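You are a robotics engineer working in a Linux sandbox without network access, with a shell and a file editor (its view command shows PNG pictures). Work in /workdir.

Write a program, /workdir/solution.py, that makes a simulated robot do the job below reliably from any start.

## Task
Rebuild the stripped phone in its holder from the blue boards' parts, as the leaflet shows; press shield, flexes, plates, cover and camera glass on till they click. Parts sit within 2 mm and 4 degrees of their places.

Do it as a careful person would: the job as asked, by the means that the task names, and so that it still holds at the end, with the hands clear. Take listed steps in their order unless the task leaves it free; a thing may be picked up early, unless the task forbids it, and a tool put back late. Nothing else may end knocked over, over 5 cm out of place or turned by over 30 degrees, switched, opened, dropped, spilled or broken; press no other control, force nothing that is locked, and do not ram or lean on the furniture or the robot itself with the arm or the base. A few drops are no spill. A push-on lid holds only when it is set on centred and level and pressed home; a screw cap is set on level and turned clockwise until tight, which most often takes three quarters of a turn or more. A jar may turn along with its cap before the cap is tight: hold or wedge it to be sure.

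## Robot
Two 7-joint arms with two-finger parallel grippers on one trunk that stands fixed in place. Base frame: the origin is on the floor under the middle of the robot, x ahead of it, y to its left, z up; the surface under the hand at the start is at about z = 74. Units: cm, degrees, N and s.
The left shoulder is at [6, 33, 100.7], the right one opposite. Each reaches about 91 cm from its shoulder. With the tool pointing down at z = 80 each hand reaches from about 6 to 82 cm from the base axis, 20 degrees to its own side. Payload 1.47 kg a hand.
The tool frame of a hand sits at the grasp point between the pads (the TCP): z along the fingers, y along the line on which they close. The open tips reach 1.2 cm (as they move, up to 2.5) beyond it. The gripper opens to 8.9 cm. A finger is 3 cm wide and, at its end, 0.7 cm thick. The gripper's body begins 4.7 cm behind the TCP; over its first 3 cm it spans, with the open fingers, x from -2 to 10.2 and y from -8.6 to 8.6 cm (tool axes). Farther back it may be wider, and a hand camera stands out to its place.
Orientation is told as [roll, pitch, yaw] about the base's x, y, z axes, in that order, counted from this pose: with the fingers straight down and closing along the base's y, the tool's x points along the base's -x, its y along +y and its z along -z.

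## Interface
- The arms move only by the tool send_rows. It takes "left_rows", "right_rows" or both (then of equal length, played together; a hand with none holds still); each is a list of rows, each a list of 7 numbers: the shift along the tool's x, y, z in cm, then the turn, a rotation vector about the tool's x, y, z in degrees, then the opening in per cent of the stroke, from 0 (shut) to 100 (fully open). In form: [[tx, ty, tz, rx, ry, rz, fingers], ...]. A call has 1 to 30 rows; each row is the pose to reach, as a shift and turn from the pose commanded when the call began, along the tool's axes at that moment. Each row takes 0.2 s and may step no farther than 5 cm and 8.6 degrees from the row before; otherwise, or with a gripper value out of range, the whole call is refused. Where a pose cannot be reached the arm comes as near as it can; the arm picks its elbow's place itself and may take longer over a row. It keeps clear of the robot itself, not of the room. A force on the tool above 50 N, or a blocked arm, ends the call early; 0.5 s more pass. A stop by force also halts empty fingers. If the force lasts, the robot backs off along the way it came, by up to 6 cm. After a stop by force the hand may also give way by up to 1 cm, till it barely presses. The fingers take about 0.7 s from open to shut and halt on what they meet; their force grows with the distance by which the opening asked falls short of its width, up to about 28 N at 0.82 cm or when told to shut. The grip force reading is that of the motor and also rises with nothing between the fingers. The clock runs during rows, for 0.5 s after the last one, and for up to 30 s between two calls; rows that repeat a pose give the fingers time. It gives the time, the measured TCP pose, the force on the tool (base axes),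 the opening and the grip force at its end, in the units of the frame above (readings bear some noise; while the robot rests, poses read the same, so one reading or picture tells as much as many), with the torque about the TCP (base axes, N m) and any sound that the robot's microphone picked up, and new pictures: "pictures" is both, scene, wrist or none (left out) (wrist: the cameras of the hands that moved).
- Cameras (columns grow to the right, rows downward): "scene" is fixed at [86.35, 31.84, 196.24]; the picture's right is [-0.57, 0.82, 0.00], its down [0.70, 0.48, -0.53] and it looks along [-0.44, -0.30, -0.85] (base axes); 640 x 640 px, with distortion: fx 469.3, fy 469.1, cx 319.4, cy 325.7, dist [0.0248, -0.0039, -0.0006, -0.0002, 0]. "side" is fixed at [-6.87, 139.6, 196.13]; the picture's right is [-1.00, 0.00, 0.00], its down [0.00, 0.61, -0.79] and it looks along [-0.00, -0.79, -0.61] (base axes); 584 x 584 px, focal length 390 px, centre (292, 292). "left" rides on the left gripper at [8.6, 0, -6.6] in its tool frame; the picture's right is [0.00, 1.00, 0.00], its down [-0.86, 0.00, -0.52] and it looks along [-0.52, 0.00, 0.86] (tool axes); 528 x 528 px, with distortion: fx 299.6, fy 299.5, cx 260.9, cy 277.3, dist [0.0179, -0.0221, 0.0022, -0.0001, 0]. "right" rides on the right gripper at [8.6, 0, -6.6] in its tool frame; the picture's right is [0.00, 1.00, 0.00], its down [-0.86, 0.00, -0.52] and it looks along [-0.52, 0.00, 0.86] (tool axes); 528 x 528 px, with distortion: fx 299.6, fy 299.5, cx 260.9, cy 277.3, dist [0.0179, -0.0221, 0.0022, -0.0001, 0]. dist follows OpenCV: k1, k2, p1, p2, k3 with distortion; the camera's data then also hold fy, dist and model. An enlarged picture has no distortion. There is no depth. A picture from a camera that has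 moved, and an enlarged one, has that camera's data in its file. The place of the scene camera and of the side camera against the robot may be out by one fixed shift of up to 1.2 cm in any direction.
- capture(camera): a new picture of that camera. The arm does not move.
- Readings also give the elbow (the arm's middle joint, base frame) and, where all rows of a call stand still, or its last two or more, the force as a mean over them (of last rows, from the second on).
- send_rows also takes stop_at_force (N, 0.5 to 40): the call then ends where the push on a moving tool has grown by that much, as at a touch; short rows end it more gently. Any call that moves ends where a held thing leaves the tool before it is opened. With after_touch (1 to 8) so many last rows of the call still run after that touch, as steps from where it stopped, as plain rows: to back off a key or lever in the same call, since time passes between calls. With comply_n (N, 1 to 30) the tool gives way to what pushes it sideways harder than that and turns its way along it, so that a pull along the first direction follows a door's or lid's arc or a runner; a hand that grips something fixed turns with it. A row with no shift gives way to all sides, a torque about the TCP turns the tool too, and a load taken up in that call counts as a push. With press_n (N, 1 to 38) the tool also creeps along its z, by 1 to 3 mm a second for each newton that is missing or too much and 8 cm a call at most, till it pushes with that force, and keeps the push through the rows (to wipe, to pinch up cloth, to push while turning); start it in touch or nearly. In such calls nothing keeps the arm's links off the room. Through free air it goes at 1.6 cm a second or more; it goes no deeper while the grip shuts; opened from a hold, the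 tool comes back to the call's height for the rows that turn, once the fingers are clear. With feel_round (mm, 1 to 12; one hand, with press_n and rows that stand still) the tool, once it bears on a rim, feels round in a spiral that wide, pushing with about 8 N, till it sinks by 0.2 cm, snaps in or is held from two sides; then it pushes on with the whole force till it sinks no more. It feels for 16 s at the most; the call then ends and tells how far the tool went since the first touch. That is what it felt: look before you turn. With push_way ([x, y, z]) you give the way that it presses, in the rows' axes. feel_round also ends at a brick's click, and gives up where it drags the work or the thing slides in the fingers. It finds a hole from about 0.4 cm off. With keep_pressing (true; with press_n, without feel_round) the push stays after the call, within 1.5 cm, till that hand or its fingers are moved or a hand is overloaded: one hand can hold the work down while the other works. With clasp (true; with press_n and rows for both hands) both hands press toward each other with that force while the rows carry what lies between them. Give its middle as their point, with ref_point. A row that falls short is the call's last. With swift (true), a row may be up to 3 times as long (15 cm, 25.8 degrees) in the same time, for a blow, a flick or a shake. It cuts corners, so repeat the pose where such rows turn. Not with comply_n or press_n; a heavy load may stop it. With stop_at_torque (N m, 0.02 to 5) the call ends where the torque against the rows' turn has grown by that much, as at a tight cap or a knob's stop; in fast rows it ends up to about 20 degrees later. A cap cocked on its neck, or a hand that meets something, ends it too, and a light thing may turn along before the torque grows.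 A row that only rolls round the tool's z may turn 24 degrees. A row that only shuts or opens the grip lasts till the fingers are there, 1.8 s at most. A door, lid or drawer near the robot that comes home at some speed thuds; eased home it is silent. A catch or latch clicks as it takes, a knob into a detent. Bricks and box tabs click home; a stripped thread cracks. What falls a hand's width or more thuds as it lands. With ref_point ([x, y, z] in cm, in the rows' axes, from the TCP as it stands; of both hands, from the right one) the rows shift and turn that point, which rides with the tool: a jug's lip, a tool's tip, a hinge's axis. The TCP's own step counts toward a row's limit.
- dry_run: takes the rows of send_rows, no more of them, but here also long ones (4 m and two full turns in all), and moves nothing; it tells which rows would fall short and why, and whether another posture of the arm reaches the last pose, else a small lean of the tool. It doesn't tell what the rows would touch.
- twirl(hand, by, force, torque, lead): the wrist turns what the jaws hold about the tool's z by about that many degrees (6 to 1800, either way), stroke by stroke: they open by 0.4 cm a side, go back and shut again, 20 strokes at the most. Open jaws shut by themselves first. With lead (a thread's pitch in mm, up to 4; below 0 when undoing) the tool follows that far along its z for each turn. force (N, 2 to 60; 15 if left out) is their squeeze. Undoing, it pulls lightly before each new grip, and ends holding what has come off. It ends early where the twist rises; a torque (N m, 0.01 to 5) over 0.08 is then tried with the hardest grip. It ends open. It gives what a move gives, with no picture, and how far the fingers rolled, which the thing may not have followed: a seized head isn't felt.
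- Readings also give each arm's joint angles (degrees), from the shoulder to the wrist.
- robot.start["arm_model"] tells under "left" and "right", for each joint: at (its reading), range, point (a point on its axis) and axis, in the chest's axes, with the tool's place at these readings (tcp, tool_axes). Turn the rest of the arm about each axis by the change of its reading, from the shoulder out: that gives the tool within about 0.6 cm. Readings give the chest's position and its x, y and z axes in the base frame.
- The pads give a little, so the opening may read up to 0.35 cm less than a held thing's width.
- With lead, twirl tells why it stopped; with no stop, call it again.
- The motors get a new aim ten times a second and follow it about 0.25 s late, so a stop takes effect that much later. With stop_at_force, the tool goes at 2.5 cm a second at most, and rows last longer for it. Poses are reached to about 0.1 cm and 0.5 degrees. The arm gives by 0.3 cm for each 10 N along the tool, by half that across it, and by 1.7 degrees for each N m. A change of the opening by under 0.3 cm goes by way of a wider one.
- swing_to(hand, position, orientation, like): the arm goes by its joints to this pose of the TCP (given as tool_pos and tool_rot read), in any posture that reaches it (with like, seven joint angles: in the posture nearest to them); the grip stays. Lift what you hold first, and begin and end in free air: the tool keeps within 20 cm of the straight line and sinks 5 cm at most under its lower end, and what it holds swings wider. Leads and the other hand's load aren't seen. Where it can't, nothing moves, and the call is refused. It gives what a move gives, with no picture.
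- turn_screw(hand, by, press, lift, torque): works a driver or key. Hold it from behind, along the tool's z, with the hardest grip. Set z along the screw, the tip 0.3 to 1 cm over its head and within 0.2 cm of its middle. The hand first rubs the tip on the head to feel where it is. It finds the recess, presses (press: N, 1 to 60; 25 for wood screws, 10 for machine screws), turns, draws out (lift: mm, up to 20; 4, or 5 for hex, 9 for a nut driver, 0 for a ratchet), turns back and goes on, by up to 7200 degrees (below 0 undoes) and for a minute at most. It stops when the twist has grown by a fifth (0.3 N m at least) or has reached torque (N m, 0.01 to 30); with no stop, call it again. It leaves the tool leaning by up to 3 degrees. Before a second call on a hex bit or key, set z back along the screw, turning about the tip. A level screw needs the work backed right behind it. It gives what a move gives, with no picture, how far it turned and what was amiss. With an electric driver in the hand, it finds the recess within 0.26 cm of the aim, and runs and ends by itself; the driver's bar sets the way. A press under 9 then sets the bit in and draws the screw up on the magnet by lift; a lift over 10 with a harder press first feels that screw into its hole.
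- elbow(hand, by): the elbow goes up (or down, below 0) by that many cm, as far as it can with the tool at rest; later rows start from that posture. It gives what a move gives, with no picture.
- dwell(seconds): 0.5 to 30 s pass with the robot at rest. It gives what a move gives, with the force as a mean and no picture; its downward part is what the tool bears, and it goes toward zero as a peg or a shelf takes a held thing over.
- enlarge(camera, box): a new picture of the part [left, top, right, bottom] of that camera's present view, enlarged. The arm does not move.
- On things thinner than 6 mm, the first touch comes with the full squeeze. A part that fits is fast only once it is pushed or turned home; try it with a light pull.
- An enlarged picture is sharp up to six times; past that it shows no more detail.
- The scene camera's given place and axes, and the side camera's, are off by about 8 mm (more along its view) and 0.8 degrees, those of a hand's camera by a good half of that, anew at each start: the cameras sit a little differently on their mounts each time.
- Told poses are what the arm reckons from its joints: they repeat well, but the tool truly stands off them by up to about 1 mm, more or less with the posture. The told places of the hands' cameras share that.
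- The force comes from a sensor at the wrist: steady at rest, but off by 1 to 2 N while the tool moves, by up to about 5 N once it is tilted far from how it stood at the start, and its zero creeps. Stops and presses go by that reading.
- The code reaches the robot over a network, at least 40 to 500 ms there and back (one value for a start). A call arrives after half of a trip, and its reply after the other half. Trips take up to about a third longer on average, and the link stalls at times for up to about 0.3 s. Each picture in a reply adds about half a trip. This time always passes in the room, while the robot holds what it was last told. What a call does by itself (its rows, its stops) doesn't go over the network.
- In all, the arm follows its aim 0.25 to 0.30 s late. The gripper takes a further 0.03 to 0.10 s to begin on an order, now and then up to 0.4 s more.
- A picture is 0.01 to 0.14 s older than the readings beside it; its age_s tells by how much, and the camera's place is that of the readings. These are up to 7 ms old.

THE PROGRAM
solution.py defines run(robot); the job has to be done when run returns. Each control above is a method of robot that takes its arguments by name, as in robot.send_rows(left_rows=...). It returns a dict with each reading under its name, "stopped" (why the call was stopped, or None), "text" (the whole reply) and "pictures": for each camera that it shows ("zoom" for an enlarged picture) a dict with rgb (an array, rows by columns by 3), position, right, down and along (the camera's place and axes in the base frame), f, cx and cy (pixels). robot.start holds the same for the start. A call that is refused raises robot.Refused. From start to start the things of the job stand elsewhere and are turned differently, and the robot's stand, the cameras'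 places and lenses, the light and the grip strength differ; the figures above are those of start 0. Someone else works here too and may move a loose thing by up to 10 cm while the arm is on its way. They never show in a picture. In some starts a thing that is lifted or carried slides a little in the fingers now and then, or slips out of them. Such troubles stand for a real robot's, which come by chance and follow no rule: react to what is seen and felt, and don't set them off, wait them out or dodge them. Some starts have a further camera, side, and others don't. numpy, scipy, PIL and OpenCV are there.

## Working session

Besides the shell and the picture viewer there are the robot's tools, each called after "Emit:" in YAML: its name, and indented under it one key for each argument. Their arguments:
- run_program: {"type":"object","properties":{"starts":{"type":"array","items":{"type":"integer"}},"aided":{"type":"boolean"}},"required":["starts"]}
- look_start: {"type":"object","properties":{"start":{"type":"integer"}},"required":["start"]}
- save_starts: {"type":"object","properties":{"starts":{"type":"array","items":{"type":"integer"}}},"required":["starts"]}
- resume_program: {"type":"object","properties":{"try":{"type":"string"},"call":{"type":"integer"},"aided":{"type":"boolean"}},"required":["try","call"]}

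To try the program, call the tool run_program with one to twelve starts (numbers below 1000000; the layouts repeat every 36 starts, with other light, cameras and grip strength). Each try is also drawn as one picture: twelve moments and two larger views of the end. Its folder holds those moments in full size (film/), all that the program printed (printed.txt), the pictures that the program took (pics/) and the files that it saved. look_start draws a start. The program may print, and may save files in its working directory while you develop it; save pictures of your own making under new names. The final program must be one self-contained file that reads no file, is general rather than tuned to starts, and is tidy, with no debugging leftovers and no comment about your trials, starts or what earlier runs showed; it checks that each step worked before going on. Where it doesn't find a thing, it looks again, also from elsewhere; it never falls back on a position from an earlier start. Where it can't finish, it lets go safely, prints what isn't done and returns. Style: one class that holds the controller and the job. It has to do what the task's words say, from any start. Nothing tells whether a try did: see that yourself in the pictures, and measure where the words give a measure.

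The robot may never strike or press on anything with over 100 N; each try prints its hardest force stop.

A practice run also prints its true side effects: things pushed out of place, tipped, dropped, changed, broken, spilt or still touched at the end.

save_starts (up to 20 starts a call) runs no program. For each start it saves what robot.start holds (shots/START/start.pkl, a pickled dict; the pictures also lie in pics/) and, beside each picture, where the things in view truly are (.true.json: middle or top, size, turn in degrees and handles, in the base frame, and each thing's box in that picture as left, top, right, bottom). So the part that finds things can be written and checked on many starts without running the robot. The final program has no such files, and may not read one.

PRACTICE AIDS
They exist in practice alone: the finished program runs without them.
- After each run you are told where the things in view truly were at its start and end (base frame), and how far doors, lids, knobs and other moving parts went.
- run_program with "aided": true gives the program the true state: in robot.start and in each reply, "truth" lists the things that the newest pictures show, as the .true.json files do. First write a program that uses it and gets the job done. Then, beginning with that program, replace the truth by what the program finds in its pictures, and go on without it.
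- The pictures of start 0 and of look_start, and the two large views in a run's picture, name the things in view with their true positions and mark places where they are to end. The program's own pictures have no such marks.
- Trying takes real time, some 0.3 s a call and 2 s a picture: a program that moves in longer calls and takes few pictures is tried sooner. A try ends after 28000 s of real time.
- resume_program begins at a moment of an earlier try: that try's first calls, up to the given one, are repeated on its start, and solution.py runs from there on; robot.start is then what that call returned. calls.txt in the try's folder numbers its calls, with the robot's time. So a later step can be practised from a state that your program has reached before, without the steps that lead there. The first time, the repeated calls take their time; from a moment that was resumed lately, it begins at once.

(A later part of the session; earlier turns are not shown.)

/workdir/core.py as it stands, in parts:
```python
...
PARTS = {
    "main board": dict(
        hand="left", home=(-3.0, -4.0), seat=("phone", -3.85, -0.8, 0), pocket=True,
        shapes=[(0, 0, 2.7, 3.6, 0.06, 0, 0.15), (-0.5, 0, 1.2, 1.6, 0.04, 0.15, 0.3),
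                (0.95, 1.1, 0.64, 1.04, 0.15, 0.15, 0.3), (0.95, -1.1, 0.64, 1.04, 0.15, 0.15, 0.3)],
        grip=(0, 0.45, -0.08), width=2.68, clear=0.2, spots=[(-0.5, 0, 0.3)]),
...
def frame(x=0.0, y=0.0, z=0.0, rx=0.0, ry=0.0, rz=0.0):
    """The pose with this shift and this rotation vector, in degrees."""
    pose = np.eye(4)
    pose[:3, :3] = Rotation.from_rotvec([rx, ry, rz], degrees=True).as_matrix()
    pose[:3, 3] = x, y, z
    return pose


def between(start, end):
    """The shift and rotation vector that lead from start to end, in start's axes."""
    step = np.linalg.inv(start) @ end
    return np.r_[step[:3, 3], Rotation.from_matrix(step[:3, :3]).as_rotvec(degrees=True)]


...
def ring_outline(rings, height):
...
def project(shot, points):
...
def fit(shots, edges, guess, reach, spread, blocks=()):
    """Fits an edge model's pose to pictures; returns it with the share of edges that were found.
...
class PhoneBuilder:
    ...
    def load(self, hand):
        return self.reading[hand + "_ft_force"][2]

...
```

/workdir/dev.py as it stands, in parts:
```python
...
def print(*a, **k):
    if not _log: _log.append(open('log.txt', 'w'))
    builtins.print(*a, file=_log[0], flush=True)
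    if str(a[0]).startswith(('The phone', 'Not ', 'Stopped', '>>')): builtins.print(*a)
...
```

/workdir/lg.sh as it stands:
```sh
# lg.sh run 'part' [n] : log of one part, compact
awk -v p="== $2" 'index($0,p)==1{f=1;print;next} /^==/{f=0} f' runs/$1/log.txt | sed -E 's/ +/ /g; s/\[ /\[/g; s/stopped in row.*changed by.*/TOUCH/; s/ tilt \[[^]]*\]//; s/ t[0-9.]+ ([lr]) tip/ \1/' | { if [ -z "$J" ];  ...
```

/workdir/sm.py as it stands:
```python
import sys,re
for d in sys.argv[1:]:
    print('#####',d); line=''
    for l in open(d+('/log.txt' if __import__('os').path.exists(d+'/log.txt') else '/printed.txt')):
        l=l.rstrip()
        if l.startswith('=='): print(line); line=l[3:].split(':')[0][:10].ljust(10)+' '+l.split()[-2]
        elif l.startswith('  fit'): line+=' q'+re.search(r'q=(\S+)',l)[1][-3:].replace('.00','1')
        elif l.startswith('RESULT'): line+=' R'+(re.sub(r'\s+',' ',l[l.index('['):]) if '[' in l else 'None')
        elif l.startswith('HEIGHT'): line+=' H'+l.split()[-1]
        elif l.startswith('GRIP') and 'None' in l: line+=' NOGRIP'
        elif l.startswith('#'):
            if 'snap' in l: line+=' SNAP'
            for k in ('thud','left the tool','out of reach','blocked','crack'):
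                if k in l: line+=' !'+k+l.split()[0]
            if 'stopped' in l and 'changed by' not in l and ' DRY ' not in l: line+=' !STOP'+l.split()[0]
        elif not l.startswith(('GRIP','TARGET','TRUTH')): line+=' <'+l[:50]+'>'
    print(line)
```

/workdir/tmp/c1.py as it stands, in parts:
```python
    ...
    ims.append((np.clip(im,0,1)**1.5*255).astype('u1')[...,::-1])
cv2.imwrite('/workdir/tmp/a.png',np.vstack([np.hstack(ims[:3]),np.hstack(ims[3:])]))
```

```bash
cd /workdir; ls runs | wc -l; for r in runs/02[0-8]_* runs/030_*; do [ -f $r/log.txt ] && python3 sm.py $r | grep -E 'NOGRIP|left the tool' | cut -c1-10 | sed "s|^|$(basename $r) |"; done
```

```text
101
022_start17  q1 q.95 q
022_start19  q.98 q.95
023_start24 chip shiel
023_start29 main board
024_start37 coin motor
024_start60 coin motor
024_start61 main camer
024_start61 speaker bo
027_start1 main board
027_start1 back cover
027_start11 main camer
027_start11 charging c
027_start11 long flex 
027_start11 board plat
027_start11 camera gla
027_start14 main board
027_start14 dock plate
027_start16 coin motor
027_start16 chip shiel
027_start3 dock board
027_start3 charging c
027_start3 long flex 
027_start8 main board
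027_start8 main camer
027_start8 coin motor
027_start8 chip shiel
028_start64 main board
028_start74 long flex 
028_start75 board plat
030_start110 charging c
030_start76 chip shiel
030_start77 chip shiel
030_start87 wide camer
030_start89 chip shiel
```

```bash
cd /workdir; cat > tmp/gd.py <<'E'
import re,glob,sys,numpy as np
sys.path.insert(0,'/workdir'); import core
np.set_printoptions(suppress=True,precision=2,linewidth=200)
R={}
for f in sorted(sum([glob.glob(f'/workdir/runs/{p}_*/log.txt') for p in sys.argv[1].split(',')],[])):
    t=open(f).read()
    for blk in re.split(r'^== ',t,flags=re.M)[1:]:
        name=blk.split(':')[0]
        if name not in core.PARTS or 'GRIP' not in blk: continue
        P=core.PARTS[name]; pre=blk.split('GRIP')[0]
        fits=re.findall(r'fit \S+ q=\S+ d=\[.*?\] at \[(.*?)\]',pre)
        if not fits: continue
        z=float(fits[0].split()[2])
        L=re.findall(r'^#\d+ t\S+ . tip \[(.*?)\].*? gap (\S+) (\S+)N(.*)$',pre.split('DRY')[-1] if 'DRY' in pre else pre,flags=re.M)
        k=[i for i,l in enumerate(L) if float(l[1])<P['width']+0.2 and float(l[1])>0.1]
        if not k: continue
        l=L[k[0]]; prev=L[k[0]-1]
        dep=float(prev[0].split()[2])-z-P['shapes'][0][6]
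        res=re.findall(r'RESULT .*?\[(.*?)\]',blk)
        R.setdefault(name,[]).append((dep,float(l[1])-P['width'],float(l[2]),len(k),f.split('/')[-2],[float(x) for x in res[0].split()] if res else None))
for n in sys.argv[2:] or R:
    r=sorted(R[n],key=lambda x:-x[0])
    print(n,len(r),' '.join(f'{a:.2f}:{b:+.2f}'+('*' if c<2.5 else '')+('r' if k>2 else '') for a,b,c,k,_,_ in r))
    if sys.argv[2:]: print('   yaw',' '.join(f'{a:.2f}:{x[2]:+.1f}' for a,b,c,k,_,x in r if x))
E
python3 tmp/gd.py 024,025,028,030 | cut -c1-520; python3 tmp/gd.py 023,024,025,028,030 'chip shield' 'main camera'
```

```text
main board 30 1.88:-1.65*r 1.87:-1.68*r 1.81:-1.72*r 1.80:-1.64*r 1.80:-1.71*r 1.71:-1.63*r -0.15:-0.01 -0.16:+0.01 -0.17:-0.01 -0.17:+0.01 -0.18:+0.01 -0.18:+0.01 -0.18:+0.00 -0.19:+0.02 -0.19:-0.02 -0.19:+0.00 -0.20:+0.00 -0.20:+0.00 -0.20:+0.01 -0.21:+0.00 -0.21:+0.00 -0.21:+0.01 -0.21:-0.01 -0.22:-0.01 -0.23:+0.00 -0.24:-0.01 -0.24:-0.01 -0.25:+0.01 -0.25:+0.00 -0.26:+0.00
dock board 29 14.63:-1.31*r 14.61:-1.24*r 14.55:-1.28*r 14.52:-1.24*r 14.50:-1.27*r 14.47:-1.24*r -0.14:+0.01 -0.14:+0.00 -0.14:+0.00 -0.15:-0.01 -0.16:-0.01 -0.16:+0.00 -0.16:+0.00 -0.16:+0.00 -0.17:+0.01 -0.18:+0.00 -0.19:+0.00 -0.19:+0.00 -0.20:+0.00 -0.20:+0.00 -0.20:+0.00 -0.20:-0.02 -0.20:+0.00 -0.20:+0.00 -0.21:-0.01 -0.22:+0.00 -0.22:+0.00 -0.23:+0.00 -0.24:+0.01
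front camera 29 -0.24:+0.02 -0.25:-0.02 -0.25:+0.02 -0.25:+0.02 -0.26:+0.01 -0.26:+0.02 -0.26:+0.02 -0.27:+0.01 -0.27:+0.02 -0.28:+0.02 -0.28:+0.02 -0.28:+0.02 -0.29:-0.01 -0.29:-0.02 -0.29:+0.01 -0.30:-0.02 -0.30:-0.03 -0.30:+0.01 -0.30:+0.01 -0.30:-0.01 -0.31:-0.01 -0.31:-0.01 -0.32:+0.04 -0.32:+0.02 -0.33:+0.02 -0.33:-0.02 -0.33:+0.02 -0.36:+0.04 -0.36:-0.03
ear speaker 29 -0.22:+0.02 -0.23:+0.02 -0.23:+0.01 -0.23:+0.01 -0.23:+0.01 -0.24:+0.02 -0.24:+0.01 -0.24:+0.02 -0.24:+0.02 -0.25:+0.01 -0.25:+0.02 -0.25:-0.02 -0.25:+0.00 -0.26:+0.01 -0.26:+0.01 -0.26:+0.02 -0.26:-0.02 -0.26:+0.02 -0.27:+0.02 -0.27:+0.02 -0.27:+0.02 -0.28:-0.02 -0.28:+0.02 -0.28:+0.02 -0.28:+0.01 -0.29:+0.03 -0.29:+0.01 -0.29:-0.04 -0.30:+0.02
wide camera 29 -0.30:+0.02 -0.31:-0.01 -0.32:-0.02 -0.32:+0.02 -0.32:-0.01 -0.33:-0.02 -0.34:-0.03 -0.34:-0.01 -0.34:+0.02 -0.35:-0.02 -0.35:-0.01 -0.35:-0.02 -0.35:+0.02 -0.35:-0.01 -0.36:-0.04 -0.36:+0.03 -0.36:-0.02 -0.37:-0.02 -0.37:-0.02 -0.37:-0.02 -0.37:-0.02 -0.37:-0.02 -0.39:+0.01 -0.39:+0.02 -0.39:-0.02 -0.40:+0.02 -0.40:-0.02 -0.42:+0.02 -0.43:+0.02
main camera 29 -0.21:+0.02 -0.22:+0.02 -0.22:+0.01 -0.23:+0.01 -0.23:-0.03 -0.24:+0.02 -0.24:+0.02 -0.24:+0.02 -0.24:+0.03 -0.25:+0.03 -0.25:+0.02 -0.25:-0.02 -0.26:+0.01 -0.26:+0.02 -0.26:+0.01 -0.27:+0.01 -0.27:+0.01 -0.27:+0.03 -0.27:+0.03 -0.28:+0.03 -0.28:+0.03 -0.28:+0.03 -0.28:+0.01 -0.29:+0.02 -0.29:+0.02 -0.29:+0.01 -0.31:+0.02 -0.31:+0.02 -0.33:+0.02
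coin motor 29 -0.34:-0.35*r -0.36:+0.00 -0.36:+0.01 -0.37:+0.01 -0.37:+0.00 -0.37:+0.01 -0.38:-0.01 -0.40:-0.01 -0.41:-0.01 -0.41:+0.01 -0.41:-0.01 -0.41:-0.01 -0.42:+0.01 -0.43:-0.01 -0.44:+0.01 -0.44:+0.01 -0.44:+0.01 -0.45:-0.01 -0.45:-0.01 -0.45:+0.00 -0.45:-0.01 -0.46:-0.01 -0.46:+0.01 -0.46:-0.01 -0.47:+0.01 -0.47:+0.01 -0.48:+0.00 -0.49:+0.00 -0.51:+0.04
headphone jack 27 -0.19:+0.02 -0.20:-0.03 -0.21:-0.01 -0.21:-0.02 -0.21:+0.02 -0.21:+0.02 -0.21:-0.01 -0.21:-0.01 -0.22:+0.03 -0.22:-0.01 -0.23:-0.02 -0.23:-0.02 -0.24:+0.02 -0.24:+0.02 -0.24:+0.00 -0.24:+0.02 -0.25:+0.02 -0.25:-0.02 -0.25:+0.02 -0.25:-0.02 -0.26:-0.01 -0.26:-0.03 -0.26:-0.02 -0.28:-0.02 -0.28:+0.02 -0.30:-0.02 -0.32:-0.02
speaker box 27 -0.20:+0.00 -0.20:+0.00 -0.22:+0.00 -0.23:+0.01 -0.23:+0.00 -0.24:+0.00 -0.24:-0.01 -0.25:+0.01 -0.25:+0.00 -0.25:+0.00 -0.25:+0.01 -0.26:+0.00 -0.26:+0.00 -0.26:+0.01 -0.27:+0.01 -0.27:+0.00 -0.28:+0.00 -0.28:+0.03 -0.28:+0.00 -0.28:-0.01 -0.29:-0.01 -0.29:+0.00 -0.29:+0.00 -0.30:+0.00 -0.31:-0.02 -0.32:+0.00 -0.33:+0.00
battery 27 -0.13:+0.01 -0.13:-0.01 -0.14:+0.00 -0.15:+0.01 -0.16:+0.00 -0.16:+0.00 -0.17:+0.00 -0.17:+0.00 -0.17:+0.00 -0.17:+0.00 -0.17:+0.01 -0.17:-0.01 -0.18:+0.00 -0.18:+0.00 -0.18:+0.01 -0.18:+0.01 -0.18:+0.00 -0.18:-0.02 -0.19:+0.00 -0.19:-0.02 -0.20:+0.01 -0.20:+0.01 -0.20:+0.00 -0.21:+0.00 -0.22:+0.01 -0.22:+0.01 -0.25:-0.01
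chip shield 27 -0.15:+0.02 -0.16:+0.01 -0.16:-0.31* -0.17:+0.02 -0.17:-0.03* -0.17:+0.02 -0.17:+0.00 -0.18:+0.01 -0.18:+0.01 -0.18:+0.01 -0.18:+0.01 -0.18:+0.01 -0.18:+0.01 -0.19:+0.00 -0.19:+0.03 -0.20:+0.03 -0.20:+0.01 -0.20:+0.01 -0.20:+0.01 -0.21:+0.01 -0.22:+0.06 -0.23:+0.01 -0.23:+0.00 -0.24:+0.01 -0.24:+0.01 -0.26:+0.01 -0.28:+0.04
charging coil 27 0.34:-0.31* -0.15:+0.01 -0.15:+0.01 -0.15:+0.01 -0.15:+0.01 -0.15:+0.02 -0.16:+0.01 -0.16:+0.00 -0.16:+0.01 -0.16:+0.01 -0.16:+0.02 -0.16:+0.01 -0.17:+0.01 -0.18:+0.01 -0.19:+0.01 -0.19:+0.01 -0.20:+0.01 -0.20:+0.01 -0.21:+0.01 -0.21:-0.01 -0.21:+0.01 -0.21:+0.00 -0.21:-0.01 -0.22:+0.02 -0.22:+0.01 -0.23:+0.01 -0.24:+0.00
battery flex 26 -0.11:+0.01 -0.12:+0.00 -0.13:+0.01 -0.13:+0.00 -0.14:+0.01 -0.14:+0.00 -0.16:+0.00 -0.16:+0.00 -0.17:+0.00 -0.17:+0.01 -0.18:+0.00 -0.18:+0.00 -0.18:+0.01 -0.18:+0.01 -0.19:+0.00 -0.19:+0.01 -0.21:+0.00 -0.21:+0.01 -0.21:+0.01 -0.21:+0.00 -0.22:+0.01 -0.23:-0.02 -0.23:-0.02 -0.23:+0.00 -0.24:+0.01 -0.25:+0.00
long flex 26 -0.02:+0.00 -0.02:+0.01 -0.02:+0.00 -0.02:+0.01 -0.03:+0.01 -0.04:+0.01 -0.04:+0.01 -0.05:+0.01 -0.05:+0.00 -0.06:+0.01 -0.06:-0.01 -0.06:+0.01 -0.06:+0.01 -0.07:+0.01 -0.07:-0.01 -0.07:+0.01 -0.08:+0.01 -0.08:+0.00 -0.08:+0.00 -0.09:+0.00 -0.09:+0.01 -0.10:+0.01 -0.10:+0.01 -0.11:+0.00 -0.12:+0.00 -0.14:+0.00
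dock plate 26 -0.16:-0.01 -0.18:+0.00 -0.19:-0.01 -0.19:-0.01 -0.19:-0.01 -0.19:-0.01 -0.20:+0.00 -0.20:+0.00 -0.21:-0.01 -0.21:+0.00 -0.21:+0.01 -0.21:+0.01 -0.21:+0.01 -0.21:+0.00 -0.21:+0.00 -0.22:+0.00 -0.24:-0.01 -0.24:-0.01 -0.24:+0.02 -0.24:-0.01 -0.24:-0.01 -0.25:+0.00 -0.25:+0.01 -0.25:-0.01 -0.26:-0.01 -0.33:+0.01
board plate 26 -0.12:+0.00 -0.15:+0.00 -0.15:+0.00 -0.16:+0.01 -0.16:-0.01 -0.16:+0.00 -0.17:+0.00 -0.18:+0.00 -0.18:+0.00 -0.18:+0.00 -0.18:+0.00 -0.19:-0.01 -0.19:+0.02 -0.20:+0.00 -0.20:+0.00 -0.20:+0.01 -0.20:-0.01 -0.21:-0.01 -0.21:+0.00 -0.21:+0.00 -0.21:+0.00 -0.22:-0.01 -0.22:-0.01 -0.23:+0.00 -0.23:+0.01 -0.23:-0.01
back cover 26 -0.37:+0.00 -0.39:-0.01 -0.40:+0.00 -0.41:+0.00 -0.41:+0.00 -0.43:+0.00 -0.44:+0.00 -0.44:+0.00 -0.44:+0.01 -0.45:+0.00 -0.45:-0.01 -0.45:+0.00 -0.46:+0.00 -0.46:-0.01 -0.47:+0.00 -0.47:-0.01 -0.48:-0.02 -0.49:-0.01 -0.49:+0.00 -0.50:+0.00 -0.51:+0.01 -0.51:+0.00 -0.51:+0.00 -0.58:+0.00 -0.63:-0.01 -0.68:+0.00
camera glass 25 -0.16:-0.02 -0.16:+0.03 -0.17:-0.01 -0.17:+0.03 -0.18:-0.01 -0.19:+0.01 -0.19:-0.02 -0.20:+0.03 -0.21:+0.03 -0.21:-0.02 -0.21:-0.01 -0.22:+0.03 -0.22:-0.01 -0.22:+0.03 -0.22:+0.02 -0.23:+0.01 -0.24:+0.01 -0.24:+0.01 -0.24:+0.01 -0.25:+0.03 -0.25:+0.01 -0.25:-0.01 -0.25:+0.02 -0.27:-0.02 -0.29:+0.01
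chip shield 39 -0.14:+0.01 -0.15:+0.02 -0.16:+0.01 -0.16:+0.01 -0.16:-0.31* -0.16:+0.02 -0.17:+0.02 -0.17:-0.03* -0.17:+0.02 -0.17:+0.00 -0.18:+0.07 -0.18:+0.01 -0.18:+0.01 -0.18:+0.01 -0.18:+0.01 -0.18:+0.01 -0.18:+0.01 -0.18:+0.01 -0.19:+0.01 -0.19:+0.00 -0.19:+0.03 -0.20:+0.03 -0.20:+0.01 -0.20:+0.01 -0.20:+0.01 -0.20:+0.00 -0.20:+0.01 -0.21:+0.01 -0.21:+0.01 -0.21:+0.05 -0.21:+0.01 -0.22:+0.06 -0.23:+0.01 -0.23:+0.00 -0.24:+0.01 -0.24:+0.01 -0.25:+0.01 -0.26:+0.01 -0.28:+0.04
   yaw -0.14:-5.2 -0.15:-0.2 -0.16:+0.0 -0.16:-0.1 -0.16:-1.1 -0.17:-0.3 -0.17:-0.1 -0.17:+0.1 -0.17:+0.1 -0.18:-0.8 -0.18:+0.2 -0.18:+1.5 -0.18:+0.2 -0.18:+0.4 -0.18:-0.5 -0.18:-0.0 -0.18:-0.7 -0.19:+0.9 -0.19:-2.5 -0.19:+1.2 -0.20:-0.4 -0.20:-0.2 -0.20:-0.1 -0.20:+0.3 -0.20:+0.4 -0.20:-0.1 -0.21:+0.3 -0.21:-0.1 -0.21:-2.9 -0.21:+0.1 -0.22:-6.2 -0.23:-0.1 -0.23:-0.2 -0.24:+3.5 -0.24:-0.2 -0.25:-1.6 -0.26:-1.2 -0.28:-1.7
main camera 41 -0.21:+0.02 -0.22:+0.02 -0.22:+0.01 -0.23:+0.01 -0.23:+0.01 -0.23:-0.03 -0.24:+0.02 -0.24:+0.02 -0.24:+0.02 -0.24:+0.03 -0.24:+0.03 -0.25:+0.03 -0.25:+0.03 -0.25:-0.01 -0.25:+0.02 -0.25:-0.02 -0.25:+0.03 -0.26:+0.01 -0.26:+0.02 -0.26:+0.01 -0.26:+0.02 -0.27:+0.03 -0.27:+0.02 -0.27:+0.01 -0.27:+0.01 -0.27:+0.03 -0.27:+0.03 -0.28:+0.03 -0.28:+0.03 -0.28:+0.03 -0.28:+0.03 -0.28:+0.01 -0.29:+0.02 -0.29:+0.02 -0.29:+0.01 -0.30:+0.03 -0.31:+0.02 -0.31:+0.02 -0.31:+0.02 -0.32:+0.03 -0.33:+0.02
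   yaw -0.21:+0.7 -0.22:-0.7 -0.22:-0.0 -0.23:+1.2 -0.23:-1.0 -0.23:+0.5 -0.24:+0.1 -0.24:-0.0 -0.24:-0.6 -0.24:-0.2 -0.24:-0.2 -0.25:+0.1 -0.25:+0.2 -0.25:-0.2 -0.25:+0.0 -0.25:-0.2 -0.25:-0.2 -0.26:+2.1 -0.26:-0.2 -0.26:-0.9 -0.26:-0.5 -0.27:-0.2 -0.27:+0.7 -0.27:-0.1 -0.27:-0.1 -0.27:-2.0 -0.27:+0.0 -0.28:-0.2 -0.28:-0.0 -0.28:+0.7 -0.28:+0.0 -0.28:-0.0 -0.29:-0.6 -0.29:-0.2 -0.29:-0.2 -0.30:+1.4 -0.31:+0.1 -0.31:-1.7 -0.31:+0.1 -0.32:-1.1 -0.33:+0.3
```

```bash
cd /workdir; ./lg.sh 030_start89 'main camera' | head -52; r=runs/030_start89; ls $r | grep main_camera | grep jpg | tr '\n' ' '
```

```text
== main camera: state 151 t=220.1
#152 l [76.398 7.816 84.915] yaw -90.1 gap 0.0 20.3N F [0.2, 0.0, -0.1] 
#153 l [60.527 18.477 84.287] yaw -88.5 gap 0.0 19.9N F [0.3, 0.0, -0.3] 
#154 l [60.533 18.451 76.945] yaw -88.3 gap 1.99 0.1N F [0.5, 0.3, 0.0] 
#155 l [60.543 18.486 76.925] yaw -88.5 gap 1.99 0.1N F [0.2, 0.2, 0.0] 
 fit f034_main_camera q=1.00 d=[0.026 -0.066 0. 0. 0. 0.137] at [60.992 18.49 75.346] -88.15
#157 DRY {'stopped': None, 'text': 'every row is in reach'}
#158 l [60.578 18.506 76.726] yaw -88.5 gap 1.99 0.1N F [0.2, 0.3, -0.3] 
#159 l [60.493 18.466 75.715] yaw -88.5 gap 1.99 0.0N F [0.3, 0.2, -0.2] 
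#160 l [60.484 18.492 75.66 ] yaw -88.0 gap 1.27 9.6N F [0.4, 0.1, 0.1] 
#161 l [60.484 18.472 77.48 ] yaw -88.0 gap 1.27 9.0N F [0.2, 0.2, -0.1] 
GRIP main camera [-0.018 -0.507 0.314]
#162 l [75.9 9.331 77.169] yaw -89.9 gap 1.27 9.6N F [0.2, -0.1, -0.1] 
#163 l [75.89 9.196 77.129] yaw -89.8 gap 1.27 9.0N F [0.6, 0.4, -0.1] 
 fit f035_main_camera q=0.97 d=[0.007 0.018 0. 0. -0. -0.358] at [75.935 9.188 77.144] -90.19
 fit f036_main_camera q=0.95 d=[0.005 0.014 -0.018 -0.041 -0.011 0.24 ] at [74.494 3.447 75.62 ] -89.86
TARGET [75.915 9.207 76.291]
#166 l [75.905 9.219 76.308] yaw -89.3 gap 1.27 9.4N F [0.4, 0.2, -0.2] 
#167 l [75.92 9.191 77.599] yaw -89.3 gap 3.24 0.0N F [0.3, 0.2, -0.2] 
 fit f037_main_camera q=0.94 d=[-0.013 0.033 0.003 -0.03 0.006 0.259] at [74.513 3.464 75.641] -89.84
 fit f038_main_camera q=1.00 d=[-0.001 -0.094 -0.002 0. -0. 0.506] at [76.353 9.221 75.611] -89.33
RESULT main camera [-0.001 -0.094 0.506]
SLIDE main camera
#170 l [76.342 9.201 77.406] yaw -89.3 gap 0.0 22.4N F [0.3, 0.2, 0.0] 
#171 l [76.332 9.211 77.406] yaw -89.3 gap 0.0 22.7N F [0.4, 0.4, 0.0] 
#172 l [76.332 9.261 76.536] yaw -89.3 gap 0.0 22.3N F [0.4, 0.3, 0.5] TOUCH
HEIGHT main camera 0.143
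#173 l [76.502 9.231 76.496] yaw -89.3 gap 0.0 22.0N F [-0.1, 0.0, 2.0] 
#174 l [76.502 9.211 77.706] yaw -89.3 gap 0.0 22.3N F [0.3, 0.4, -0.3] 
#175 l [75.658 9.19 78.601] yaw -89.4 gap 8.88 0.0N F [0.3, 0.3, -0.1] 
 fit f039_main_camera q=0.96 d=[-0.029 0.04 0.028 -0.028 -0.014 0.207] at [74.52 3.481 75.665] -89.89
 fit f040_main_camera q=1.00 d=[-0.013 -0.104 -0.003 -0. 0. 0.329] at [76.355 9.247 75.633] -89.56
RESULT main camera [-0.013 -0.104 0.329]
SLIDE main camera
#178 l [76.342 9.171 77.416] yaw -89.3 gap 0.0 23.0N F [0.4, 0.4, -0.1] 
#179 l [76.352 9.171 77.416] yaw -89.3 gap 0.0 22.7N F [0.4, 0.3, -0.1] 
#180 l [76.362 9.231 76.526] yaw -89.3 gap 0.0 21.9N F [0.6, 0.0, 0.4] TOUCH
HEIGHT main camera 0.122
#181 l [76.472 9.221 76.496] yaw -89.3 gap 0.0 22.5N F [0.0, 0.2, 2.4] 
#182 l [76.498 9.241 77.685] yaw -89.3 gap 0.0 23.3N F [0.5, 0.1, -0.2] 
#183 l [75.658 9.21 78.571] yaw -89.4 gap 8.88 0.1N F [0.3, 0.0, -0.4] 
 fit f041_main_camera q=0.96 d=[-0.048 0.024 0.011 -0.027 -0.013 0.237] at [74.504 3.5 75.649] -89.86
 fit f042_main_camera q=1.00 d=[-0.023 -0.099 -0.003 0. 0. 0.225] at [76.341 9.277 75.617] -89.64
RESULT main camera [-0.023 -0.099 0.225]
SLIDE main camera
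#186 l [76.322 9.267 77.446] yaw -89.7 gap 0.0 22.4N F [0.3, 0.3, -0.4] 
#187 l [76.322 9.267 77.446] yaw -89.7 gap 0.0 22.8N F [0.4, 0.2, -0.1] 
#188 l [76.342 9.227 76.516] yaw -89.7 gap 0.0 22.2N F [0.8, 0.3, 0.5] TOUCH
HEIGHT main camera 0.12
#189 l [76.472 9.267 76.516] yaw -89.7 gap 0.0 21.5N F [0.1, 0.5, 2.3] 
#190 l [76.548 9.257 77.705] yaw -89.7 gap 0.0 23.1N F [0.2, 0.2, -0.3] 
#191 l [75.688 9.261 78.561] yaw -89.7 gap 8.88 0.0N F [0.3, 0.2, -0.3] 
f034_main_camera.jpg f035_main_camera.jpg f036_main_camera.jpg f037_main_camera.jpg f038_main_camera.jpg f039_main_camera.jpg f040_main_camera.jpg f041_main_camera.jpg f042_main_camera.jpg f043_main_camera.jpg f044_main_camera.jpg f045_main_camera.jpg f046_main_camera.jpg f047_main_camera.jpg f048_main_camera.jpg f049_main_camera.jpg f050_main_camera.jpg f051_main_camera.jpg f052_main_camera.jpg f053_main_camera.jpg f054_main_camera.jpg f055_main_camera.jpg f056_main_camera.jpg f057_main_camera.jpg f058_main_camera.jpg f059_main_camera.jpg f060_main_camera.jpg f061_main_camera.jpg f062_main_camera.jpg f063_main_camera.jpg f064_main_camera.jpg f065_main_camera.jpg f066_main_camera.jpg f067_main_camera.jpg f068_main_camera.jpg 
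```

```bash
cd /workdir; r=runs/030_start89; cat > tmp/crop.py <<'E'
import sys,cv2,numpy as np,pickle,os
sys.path.insert(0,'/workdir'); from core import *
# crop.py size cols pkl... : crops round the fitted pose, raw picture
size=float(sys.argv[1]); cols=int(sys.argv[2]); ims=[]
for f in sys.argv[3:]:
    ss,edges,guess,reach,spread,blocks,pose,q=pickle.load(open(f,'rb'))
    s=Record(**ss[0]); c=project(s,pose[:3,3][None]+[0,0,edges[0,2]])[0]; k=s.focal[0]/(s.camera[2,3]-pose[2,3])*size/2
    M=np.array([[2*k/450,0,c[0]-k],[0,2*k/450,c[1]-k]])
    im=cv2.warpAffine(((s.image/255.)**.7*255).astype('u1')[...,::-1].copy(),M,(450,450),flags=cv2.INTER_CUBIC|cv2.WARP_INVERSE_MAP)
    cv2.putText(im,f.split('/')[-2][4:]+' '+os.path.basename(f)[:-4],(3,14),0,.45,(0,255,255),1); ims.append(im)
ims+=[ims[0]*0]*(-len(ims)%cols)
cv2.imwrite('/workdir/tmp/a.png',np.vstack([np.hstack(ims[i:i+cols]) for i in range(0,len(ims),cols)]))
E
python3 tmp/crop.py 3.5 3 $r/f035*pkl $r/f038*pkl $r/f040*pkl $r/f068*pkl $r/f066*pkl runs/030_start85/f038*pkl; cat $r/printed.txt | tail -5; ls $r | grep -v -E '^f[0-9]|state'
```

```text
The phone is rebuilt.
calls.txt
film
film.png
log.txt
pics
printed.txt
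solution.py
```

View /workdir/tmp/a.png

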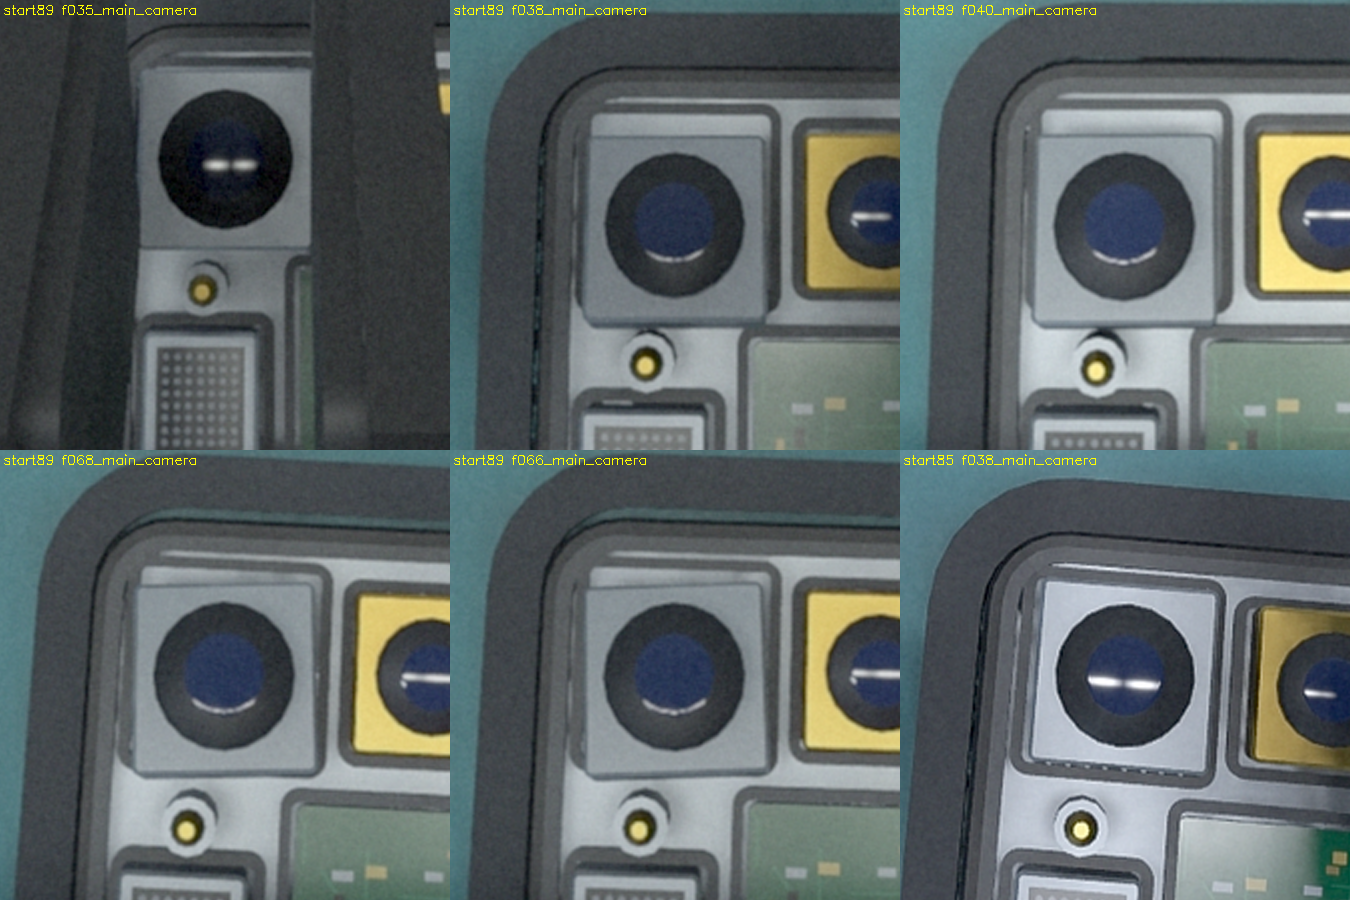

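```bash
cd /workdir; cat > tmp/sl.py <<'E'
import re,glob,sys,numpy as np
for f in sorted(sum([glob.glob(f'/workdir/runs/{p}_*/log.txt') for p in sys.argv[1].split(',')],[])):
    t=open(f).read()
    for blk in re.split(r'^== ',t,flags=re.M)[1:]:
        name=blk.split(':')[0]
        if 'SLIDE' not in blk or name in sys.argv[2:]: continue
        out=[]
        for l in blk.split('\n'):
            if l.startswith('RESULT') and '[' in l: v=[float(x) for x in l.split('[')[1].strip(']').split()]; out.append(f'({v[0]:+.2f},{v[1]:+.2f},{v[2]:+.0f})')
            elif l.startswith('HEIGHT'): out.append('h'+l.split()[-1][:5])
            elif l.startswith('GRIP'): out.append('G')
        print(name[:12].ljust(12),f.split('/')[-2].replace('_start','/'),' '.join(out)[:170])
E
python3 tmp/sl.py 021,023,024,025,028,030 'charging coil' | sort; python3 tmp/sl.py 023,024,025,028,030 | grep coil | cut -c13-110
```

```text
battery      023/30 G (+0.05,+0.07,-0) h-0.00 (-0.01,-0.03,-0) h-0.03
battery      024/59 G (+0.06,-0.02,-1) h-0.01 (-0.01,-0.00,-0) h0.011
battery      028/65 G (+0.05,+0.07,-0) h-0.0 (+0.00,-0.06,+0) h0.037
battery      028/68 G (+0.06,+0.06,-0) h0.012 (-0.01,-0.01,-0) h0.013
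battery      028/74 G (+0.06,+0.06,-0) h-0.01 (-0.00,-0.08,-0) h0.021
battery      030/76 G (+0.07,+0.04,-0) h-0.01 (+0.02,-0.06,+0) h0.001
battery      030/81 G (+0.05,+0.08,-0) h0.036 (-0.01,-0.08,-0) h0.024
battery flex 023/27 G (+0.03,-0.06,+0) h0.258 h0.199 (+0.04,-0.06,+0) h0.163
board plate  023/25 G (-0.00,-0.10,+2) h0.07 (+0.01,-0.06,+1) h0.062
board plate  023/28 G (-0.04,-0.07,+2) h0.023 (-0.02,-0.06,+2) h0.006
board plate  023/29 G (-0.06,+0.06,-0) h0.224 h0.064 (+0.05,-0.11,+1) h0.097
board plate  023/30 G (-0.06,+0.10,+0) h0.224 h0.043 (+0.03,-0.13,+1) h0.064
board plate  023/34 G (+0.04,-0.08,+2) h0.012 (+0.06,-0.06,+2) h0.023
board plate  030/85 G (-0.02,-0.10,+2) h0.077 (-0.01,-0.06,+1) h0.047
camera glass 023/21 G (-0.01,-0.07,-2) h0.134 (-0.01,-0.03,-3) h0.125
camera glass 023/29 G (+0.08,-0.12,+2) h0.094 (+0.13,-0.12,+2) h0.114
coin motor   023/27 G (-0.09,-0.04,+0) h0.074 (+0.04,+0.00,+0) h0.195 h0.185 (-0.04,-0.03,+0) h0.193 h0.183 (+0.04,+0.01,+0) h0.172 h0.162 (-0.04,-0.03,+0) h0.126
coin motor   024/59 G (+0.45,-0.43,+10) h0.201 (+0.02,-0.15,-0) h0.15 (+0.04,-0.15,-0) h0.092 (+0.04,-0.18,-0) h0.105 h0.075 G (+0.01,-0.00,+0) h-0.00
coin motor   028/71 G (-0.07,+0.04,+0) h0.188 h0.208 (-0.02,+0.01,+0) h0.018
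dock board   023/27 G (-0.10,+0.02,+0) h0.039 (+0.04,-0.01,-0) h0.017
dock board   024/42 G (+0.20,+0.02,-0) h0.179 (-0.03,+0.03,+0) h0.019
dock board   028/69 G (+0.14,-0.00,-1) h0.181 (-0.02,+0.01,+0) h0.013
dock board   030/76 G (-0.08,-0.01,-1) h-0.01 (+0.04,+0.00,-1) h0.009
dock board   030/81 G (-0.08,+0.00,-0) h0.019 (+0.03,+0.03,+0) h0.036
ear speaker  023/23 G (+0.02,+0.03,-0) h0.132 h0.132 (-0.02,-0.02,-0) h0.126
ear speaker  023/29 G (+0.03,-0.01,-0) h0.159 h0.125 (-0.03,+0.04,+0) h0.1
ear speaker  028/65 G (-0.02,+0.01,+1) h0.135 h0.145 (+0.03,-0.06,+1) h0.125
ear speaker  028/70 G (+0.03,+0.12,-0) h0.025 (-0.00,-0.06,-0) h0.026
headphone ja 023/23 G (-0.01,-0.07,+0) h0.051 (+0.01,+0.04,-1) h0.056
long flex    028/74 G (+0.00,+0.02,-0) h0.012 h0.157 h0.134 (+0.00,-0.26,+0) h0.142 (+0.04,+0.04,+0) h0.118 hNone hNone (+0.69,+0.37,+8) G (+0.64,-0.19,+17) G (-0.00,-0.03,+1) h0.008 h-0.00
long flex    030/102 G (+0.06,-0.04,-1) h0.056 (+0.05,-0.03,+0) h-0.00 h-0.00
main board   028/64 G (+0.02,-0.30,-1) h0.506 (+0.11,+0.17,-1) h0.463 (+0.10,-0.06,-1) h0.29 (-0.01,-0.04,+0) h0.25 h0.239 h0.239 G h-0.01 (-0.12,+0.36,+0) h0.349 (+0.03,-0.06,+0) h0.21 h0.2
main camera  023/23 G (+0.01,-0.10,+1) h0.173 (+0.02,-0.10,+1) h0.201 (-0.01,-0.09,+0) h0.21 h0.21 (-0.01,-0.08,+0) h0.217 h0.189 (-0.02,-0.08,+0) h0.208 h0.207 (-0.01,-0.09,+0) h0.17 h0.17 
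main camera  023/28 G (-0.00,+0.10,+1) h0.101 (+0.02,+0.05,+0) h0.054
main camera  023/34 G (-0.00,+0.09,+0) h0.098 (+0.01,+0.00,-0) h0.012
main camera  028/72 G (-0.02,-0.03,-2) h0.148 h0.148 (-0.02,-0.05,-1) h0.116
main camera  030/110 G (-0.01,+0.14,-0) h0.127 (+0.01,-0.01,+0) h0.064
main camera  030/89 G (-0.00,-0.09,+1) h0.143 (-0.01,-0.10,+0) h0.122 (-0.02,-0.10,+0) h0.12 (-0.03,-0.10,+0) h0.158 h0.137 G (-0.07,-0.04,-6) h0.15 (-0.00,-0.14,-4) h0.11 (-0.01,-0.17,-4) h
speaker box  023/27 G (+0.00,+0.00,+0) h0.203 h0.173 (-0.06,-0.06,+0) h0.204 h0.184 (-0.09,+0.05,+0) h0.098 (+0.05,-0.01,+0) h0.172 h0.162 (-0.19,+0.00,+0) h0.106 (+0.06,+0.02,+0) h0.197 h0.
```

```bash
cd /workdir; cat > tmp/coil.py <<'E'
import sys,glob,pickle,numpy as np
sys.path.insert(0,'/workdir'); from core import *
P=PARTS['charging coil']; E=ring_outline(P['rings'],0.1)
for r in sys.argv[1:]:
    out=[]
    for f in sorted(glob.glob(r+'/f*.pkl')):
        if not any(k in f for k in ('coil','flex','plate')): continue
        ss,edges,guess,reach,spread,blocks,pose,q=pickle.load(open(f,'rb'))
        if not len(blocks): continue
        s=Record(**{**ss[0],'image':np.sqrt(ss[0]['image'].astype('f4')/255)})
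        seat=pose@frame(*P['seat'][1:])
        p,q=fit([s],E,seat,(.7,.4,0,0,0,3),(.5,.5,0,0,0,4),blocks[-1:] if 0 else ())
        d=between(seat,p)
        out.append(f"{f.split('/')[-1][5:-4].replace('charging_','').replace('battery_','b')[:6]}({d[0]:+.2f},{d[1]:+.2f}|{q:.1f})")
    print(r[-6:],' '.join(out[1:11]))
E
python3 tmp/coil.py runs/030_start{110,92,89,79,76,102}; ./lg.sh 030_start110 'battery flex' | sed -n 5,22p; cat m2.py | head -50
```

```text
art110 coil(-0.00,+0.01|0.9) bflex(+0.04,+0.04|0.9) bflex(-0.31,-0.46|0.4) long_f(+0.73,+0.23|0.9) long_f(+0.49,-0.42|0.5) dock_p(+0.46,-0.23|0.2) dock_p(-0.00,+0.00|0.0) board_(+0.07,-0.20|0.3) board_(+0.70,+0.28|0.7) coil(+0.11,-0.31|0.4)
tart92 coil(-0.00,+0.02|0.9) bflex(+0.05,+0.04|0.6) bflex(-0.26,-0.21|0.3) long_f(+0.38,+0.01|1.0) long_f(+0.38,+0.02|1.0) dock_p(+0.36,-0.01|1.0) dock_p(+0.35,-0.03|0.9) board_(+0.42,+0.00|1.0) board_(+0.41,+0.03|1.0) coil(+0.41,+0.03|0.7)
tart89 coil(+0.09,+0.06|0.9) coil(-0.04,-0.06|0.9) bflex(-0.00,-0.03|0.7) bflex(+0.29,-0.04|1.0) long_f(+0.27,-0.09|1.0) long_f(+0.32,-0.04|1.0) dock_p(+0.31,-0.08|1.0) dock_p(+0.27,-0.05|0.9) board_(+0.31,-0.07|1.0) board_(+0.29,-0.07|1.0)
tart79 coil(-0.02,+0.05|1.0) bflex(-0.01,+0.06|1.0) bflex(+0.22,+0.10|1.0) long_f(+0.22,+0.07|0.9) long_f(+0.22,+0.07|1.0) dock_p(+0.00,-0.00|0.3) dock_p(+0.05,-0.07|1.0) board_(+0.29,-0.03|1.0) board_(+0.27,+0.06|1.0) coil(+0.24,+0.06|1.0)
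tart76 coil(-0.00,+0.03|1.0) bflex(+0.04,+0.04|0.8) bflex(+0.15,+0.06|0.8) long_f(+0.12,+0.03|1.0) long_f(+0.12,+0.03|1.0) dock_p(+0.12,-0.01|1.0) dock_p(+0.11,+0.02|1.0) board_(+0.17,+0.01|1.0) board_(+0.12,+0.02|1.0) coil(+0.09,-0.00|0.9)
art102 coil(-0.04,+0.06|1.0) bflex(-0.01,+0.03|1.0) bflex(+0.12,+0.07|1.0) long_f(+0.16,+0.01|1.0) long_f(+0.17,+0.01|1.0) long_f(+0.15,+0.09|1.0) dock_p(+0.12,+0.02|0.9) dock_p(+0.08,+0.07|1.0) board_(+0.12,+0.03|1.0) board_(+0.12,+0.08|1.0)
#321 r [71.5 -21.66 76.894] yaw -82.8 gap 2.88 0.0N F [-2.3, -1.1, 0.5] 
 fit f079_battery_flex q=1.00 d=[-0.147 -0.025 0. 0. 0. -0.195] at [71.499 -21.535 75.285] -82.97
#323 DRY {'stopped': None, 'text': 'every row is in reach'}
#324 r [71.47 -21.56 76.164] yaw -82.8 gap 2.88 0.1N F [-2.2, -0.8, 0.4] 
#325 r [71.47 -21.52 75.204] yaw -82.8 gap 2.88 0.1N F [-2.3, -0.8, 0.2] 
#326 r [71.477 -21.538 75.167] yaw -82.8 gap 2.21 9.9N F [-2.3, -0.7, 0.3] 
#327 r [71.507 -21.57 77.047] yaw -82.9 gap 2.21 9.6N F [-2.3, -0.7, -0.1] 
GRIP battery flex [0.001 -0.022 -0.117]
#328 r [72.581 10.499 76.907] yaw -89.8 gap 2.21 9.8N F [-2.0, -0.6, 0.0] 
#329 r [72.571 10.495 76.907] yaw -89.8 gap 2.21 9.6N F [-2.1, -0.8, 0.3] 
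 fit f080_battery_flex q=0.99 d=[0.003 -0.007 -0. 0. 0. -0.014] at [72.587 10.492 76.905] -89.86
 fit f081_battery_flex q=0.98 d=[0.017 -0.025 0.05 0.037 -0.014 -0.04 ] at [74.484 8.442 75.682] -90.07
TARGET [72.614 10.461 76.14 ]
#332 r [72.611 10.515 76.117] yaw -89.8 gap 2.21 9.6N F [-2.1, -0.8, 1.1] 
#333 r [72.518 10.489 77.516] yaw -89.8 gap 4.15 0.0N F [-2.0, -0.6, -0.1] 
 fit f082_battery_flex q=0.99 d=[0.005 -0.009 0.034 0.048 -0.005 0.026] at [74.5 8.454 75.666] -90.01
 fit f083_battery_flex q=0.98 d=[-0.02 -0.01 0.01 -0. 0. 0.166] at [72.617 10.488 76.204] -89.78
RESULT battery flex [-0.02 -0.01 0.166]
def run(robot):
    b=Dev(robot); h='right'; part=b.parts['coin motor']; TAG[0]='motor'
    b.survey(h); b.active=h; b.study(h); b.save('studied')
    def tr(tag):
        r=b.robot.capture(camera=h)
        for t in r.get('truth') or []:
            if 'motor' in t['name']: print('TR',tag,t.get('centre'),t.get('tilt')); return t
    out=[]
    V=[(-0.08,0.3),(-0.08,0.18),(0.06,0.18),(0.06,0.3)]
    for k in range(8):
        d,p=V[k%4]; part.grip=(0,0,d); part.pinch=p
        if not b.approach(part,part.pose): out.append('unseen'); break
        held=b.pick(part)
        if held is None: out.append(f'{d}/{p} lost at pick'); break
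        g,f=b.gap(h),b.reading['right_gripper_force']
        a=b.aim[h]
        ok=b.move(h,(frame(6,6,0)@a@frame(rz=6),b.opening[h],3),(a,b.opening[h],3))
        if not ok: out.append(f'{d}/{p} lost in carry'); break
        t=tr('held'); b.snap(h,(b.tool(h)@held)[:3,3],3,f'held{k}')
        h2=b.regard(part,held)
        e=between(b.tool(h)@held,b.tool(h)@h2)
        out.append(f'{d}/{p} g{g} F{f} tilt{t and t.get("tilt")} dv{e[1]:.2f}')
        home=level(b.board[h]@frame(*part.home,PEDESTAL))
        b.release(part,frame(z=0.03)@home@np.linalg.inv(h2)); part.pose=home
    print('>>',' | '.join(out))
    part.grip=(0,0,-0.08); part.pinch=0.2
    try: b.fit_part(part); print('>> fitted')
    except RuntimeError as e: print('>>',e)
```

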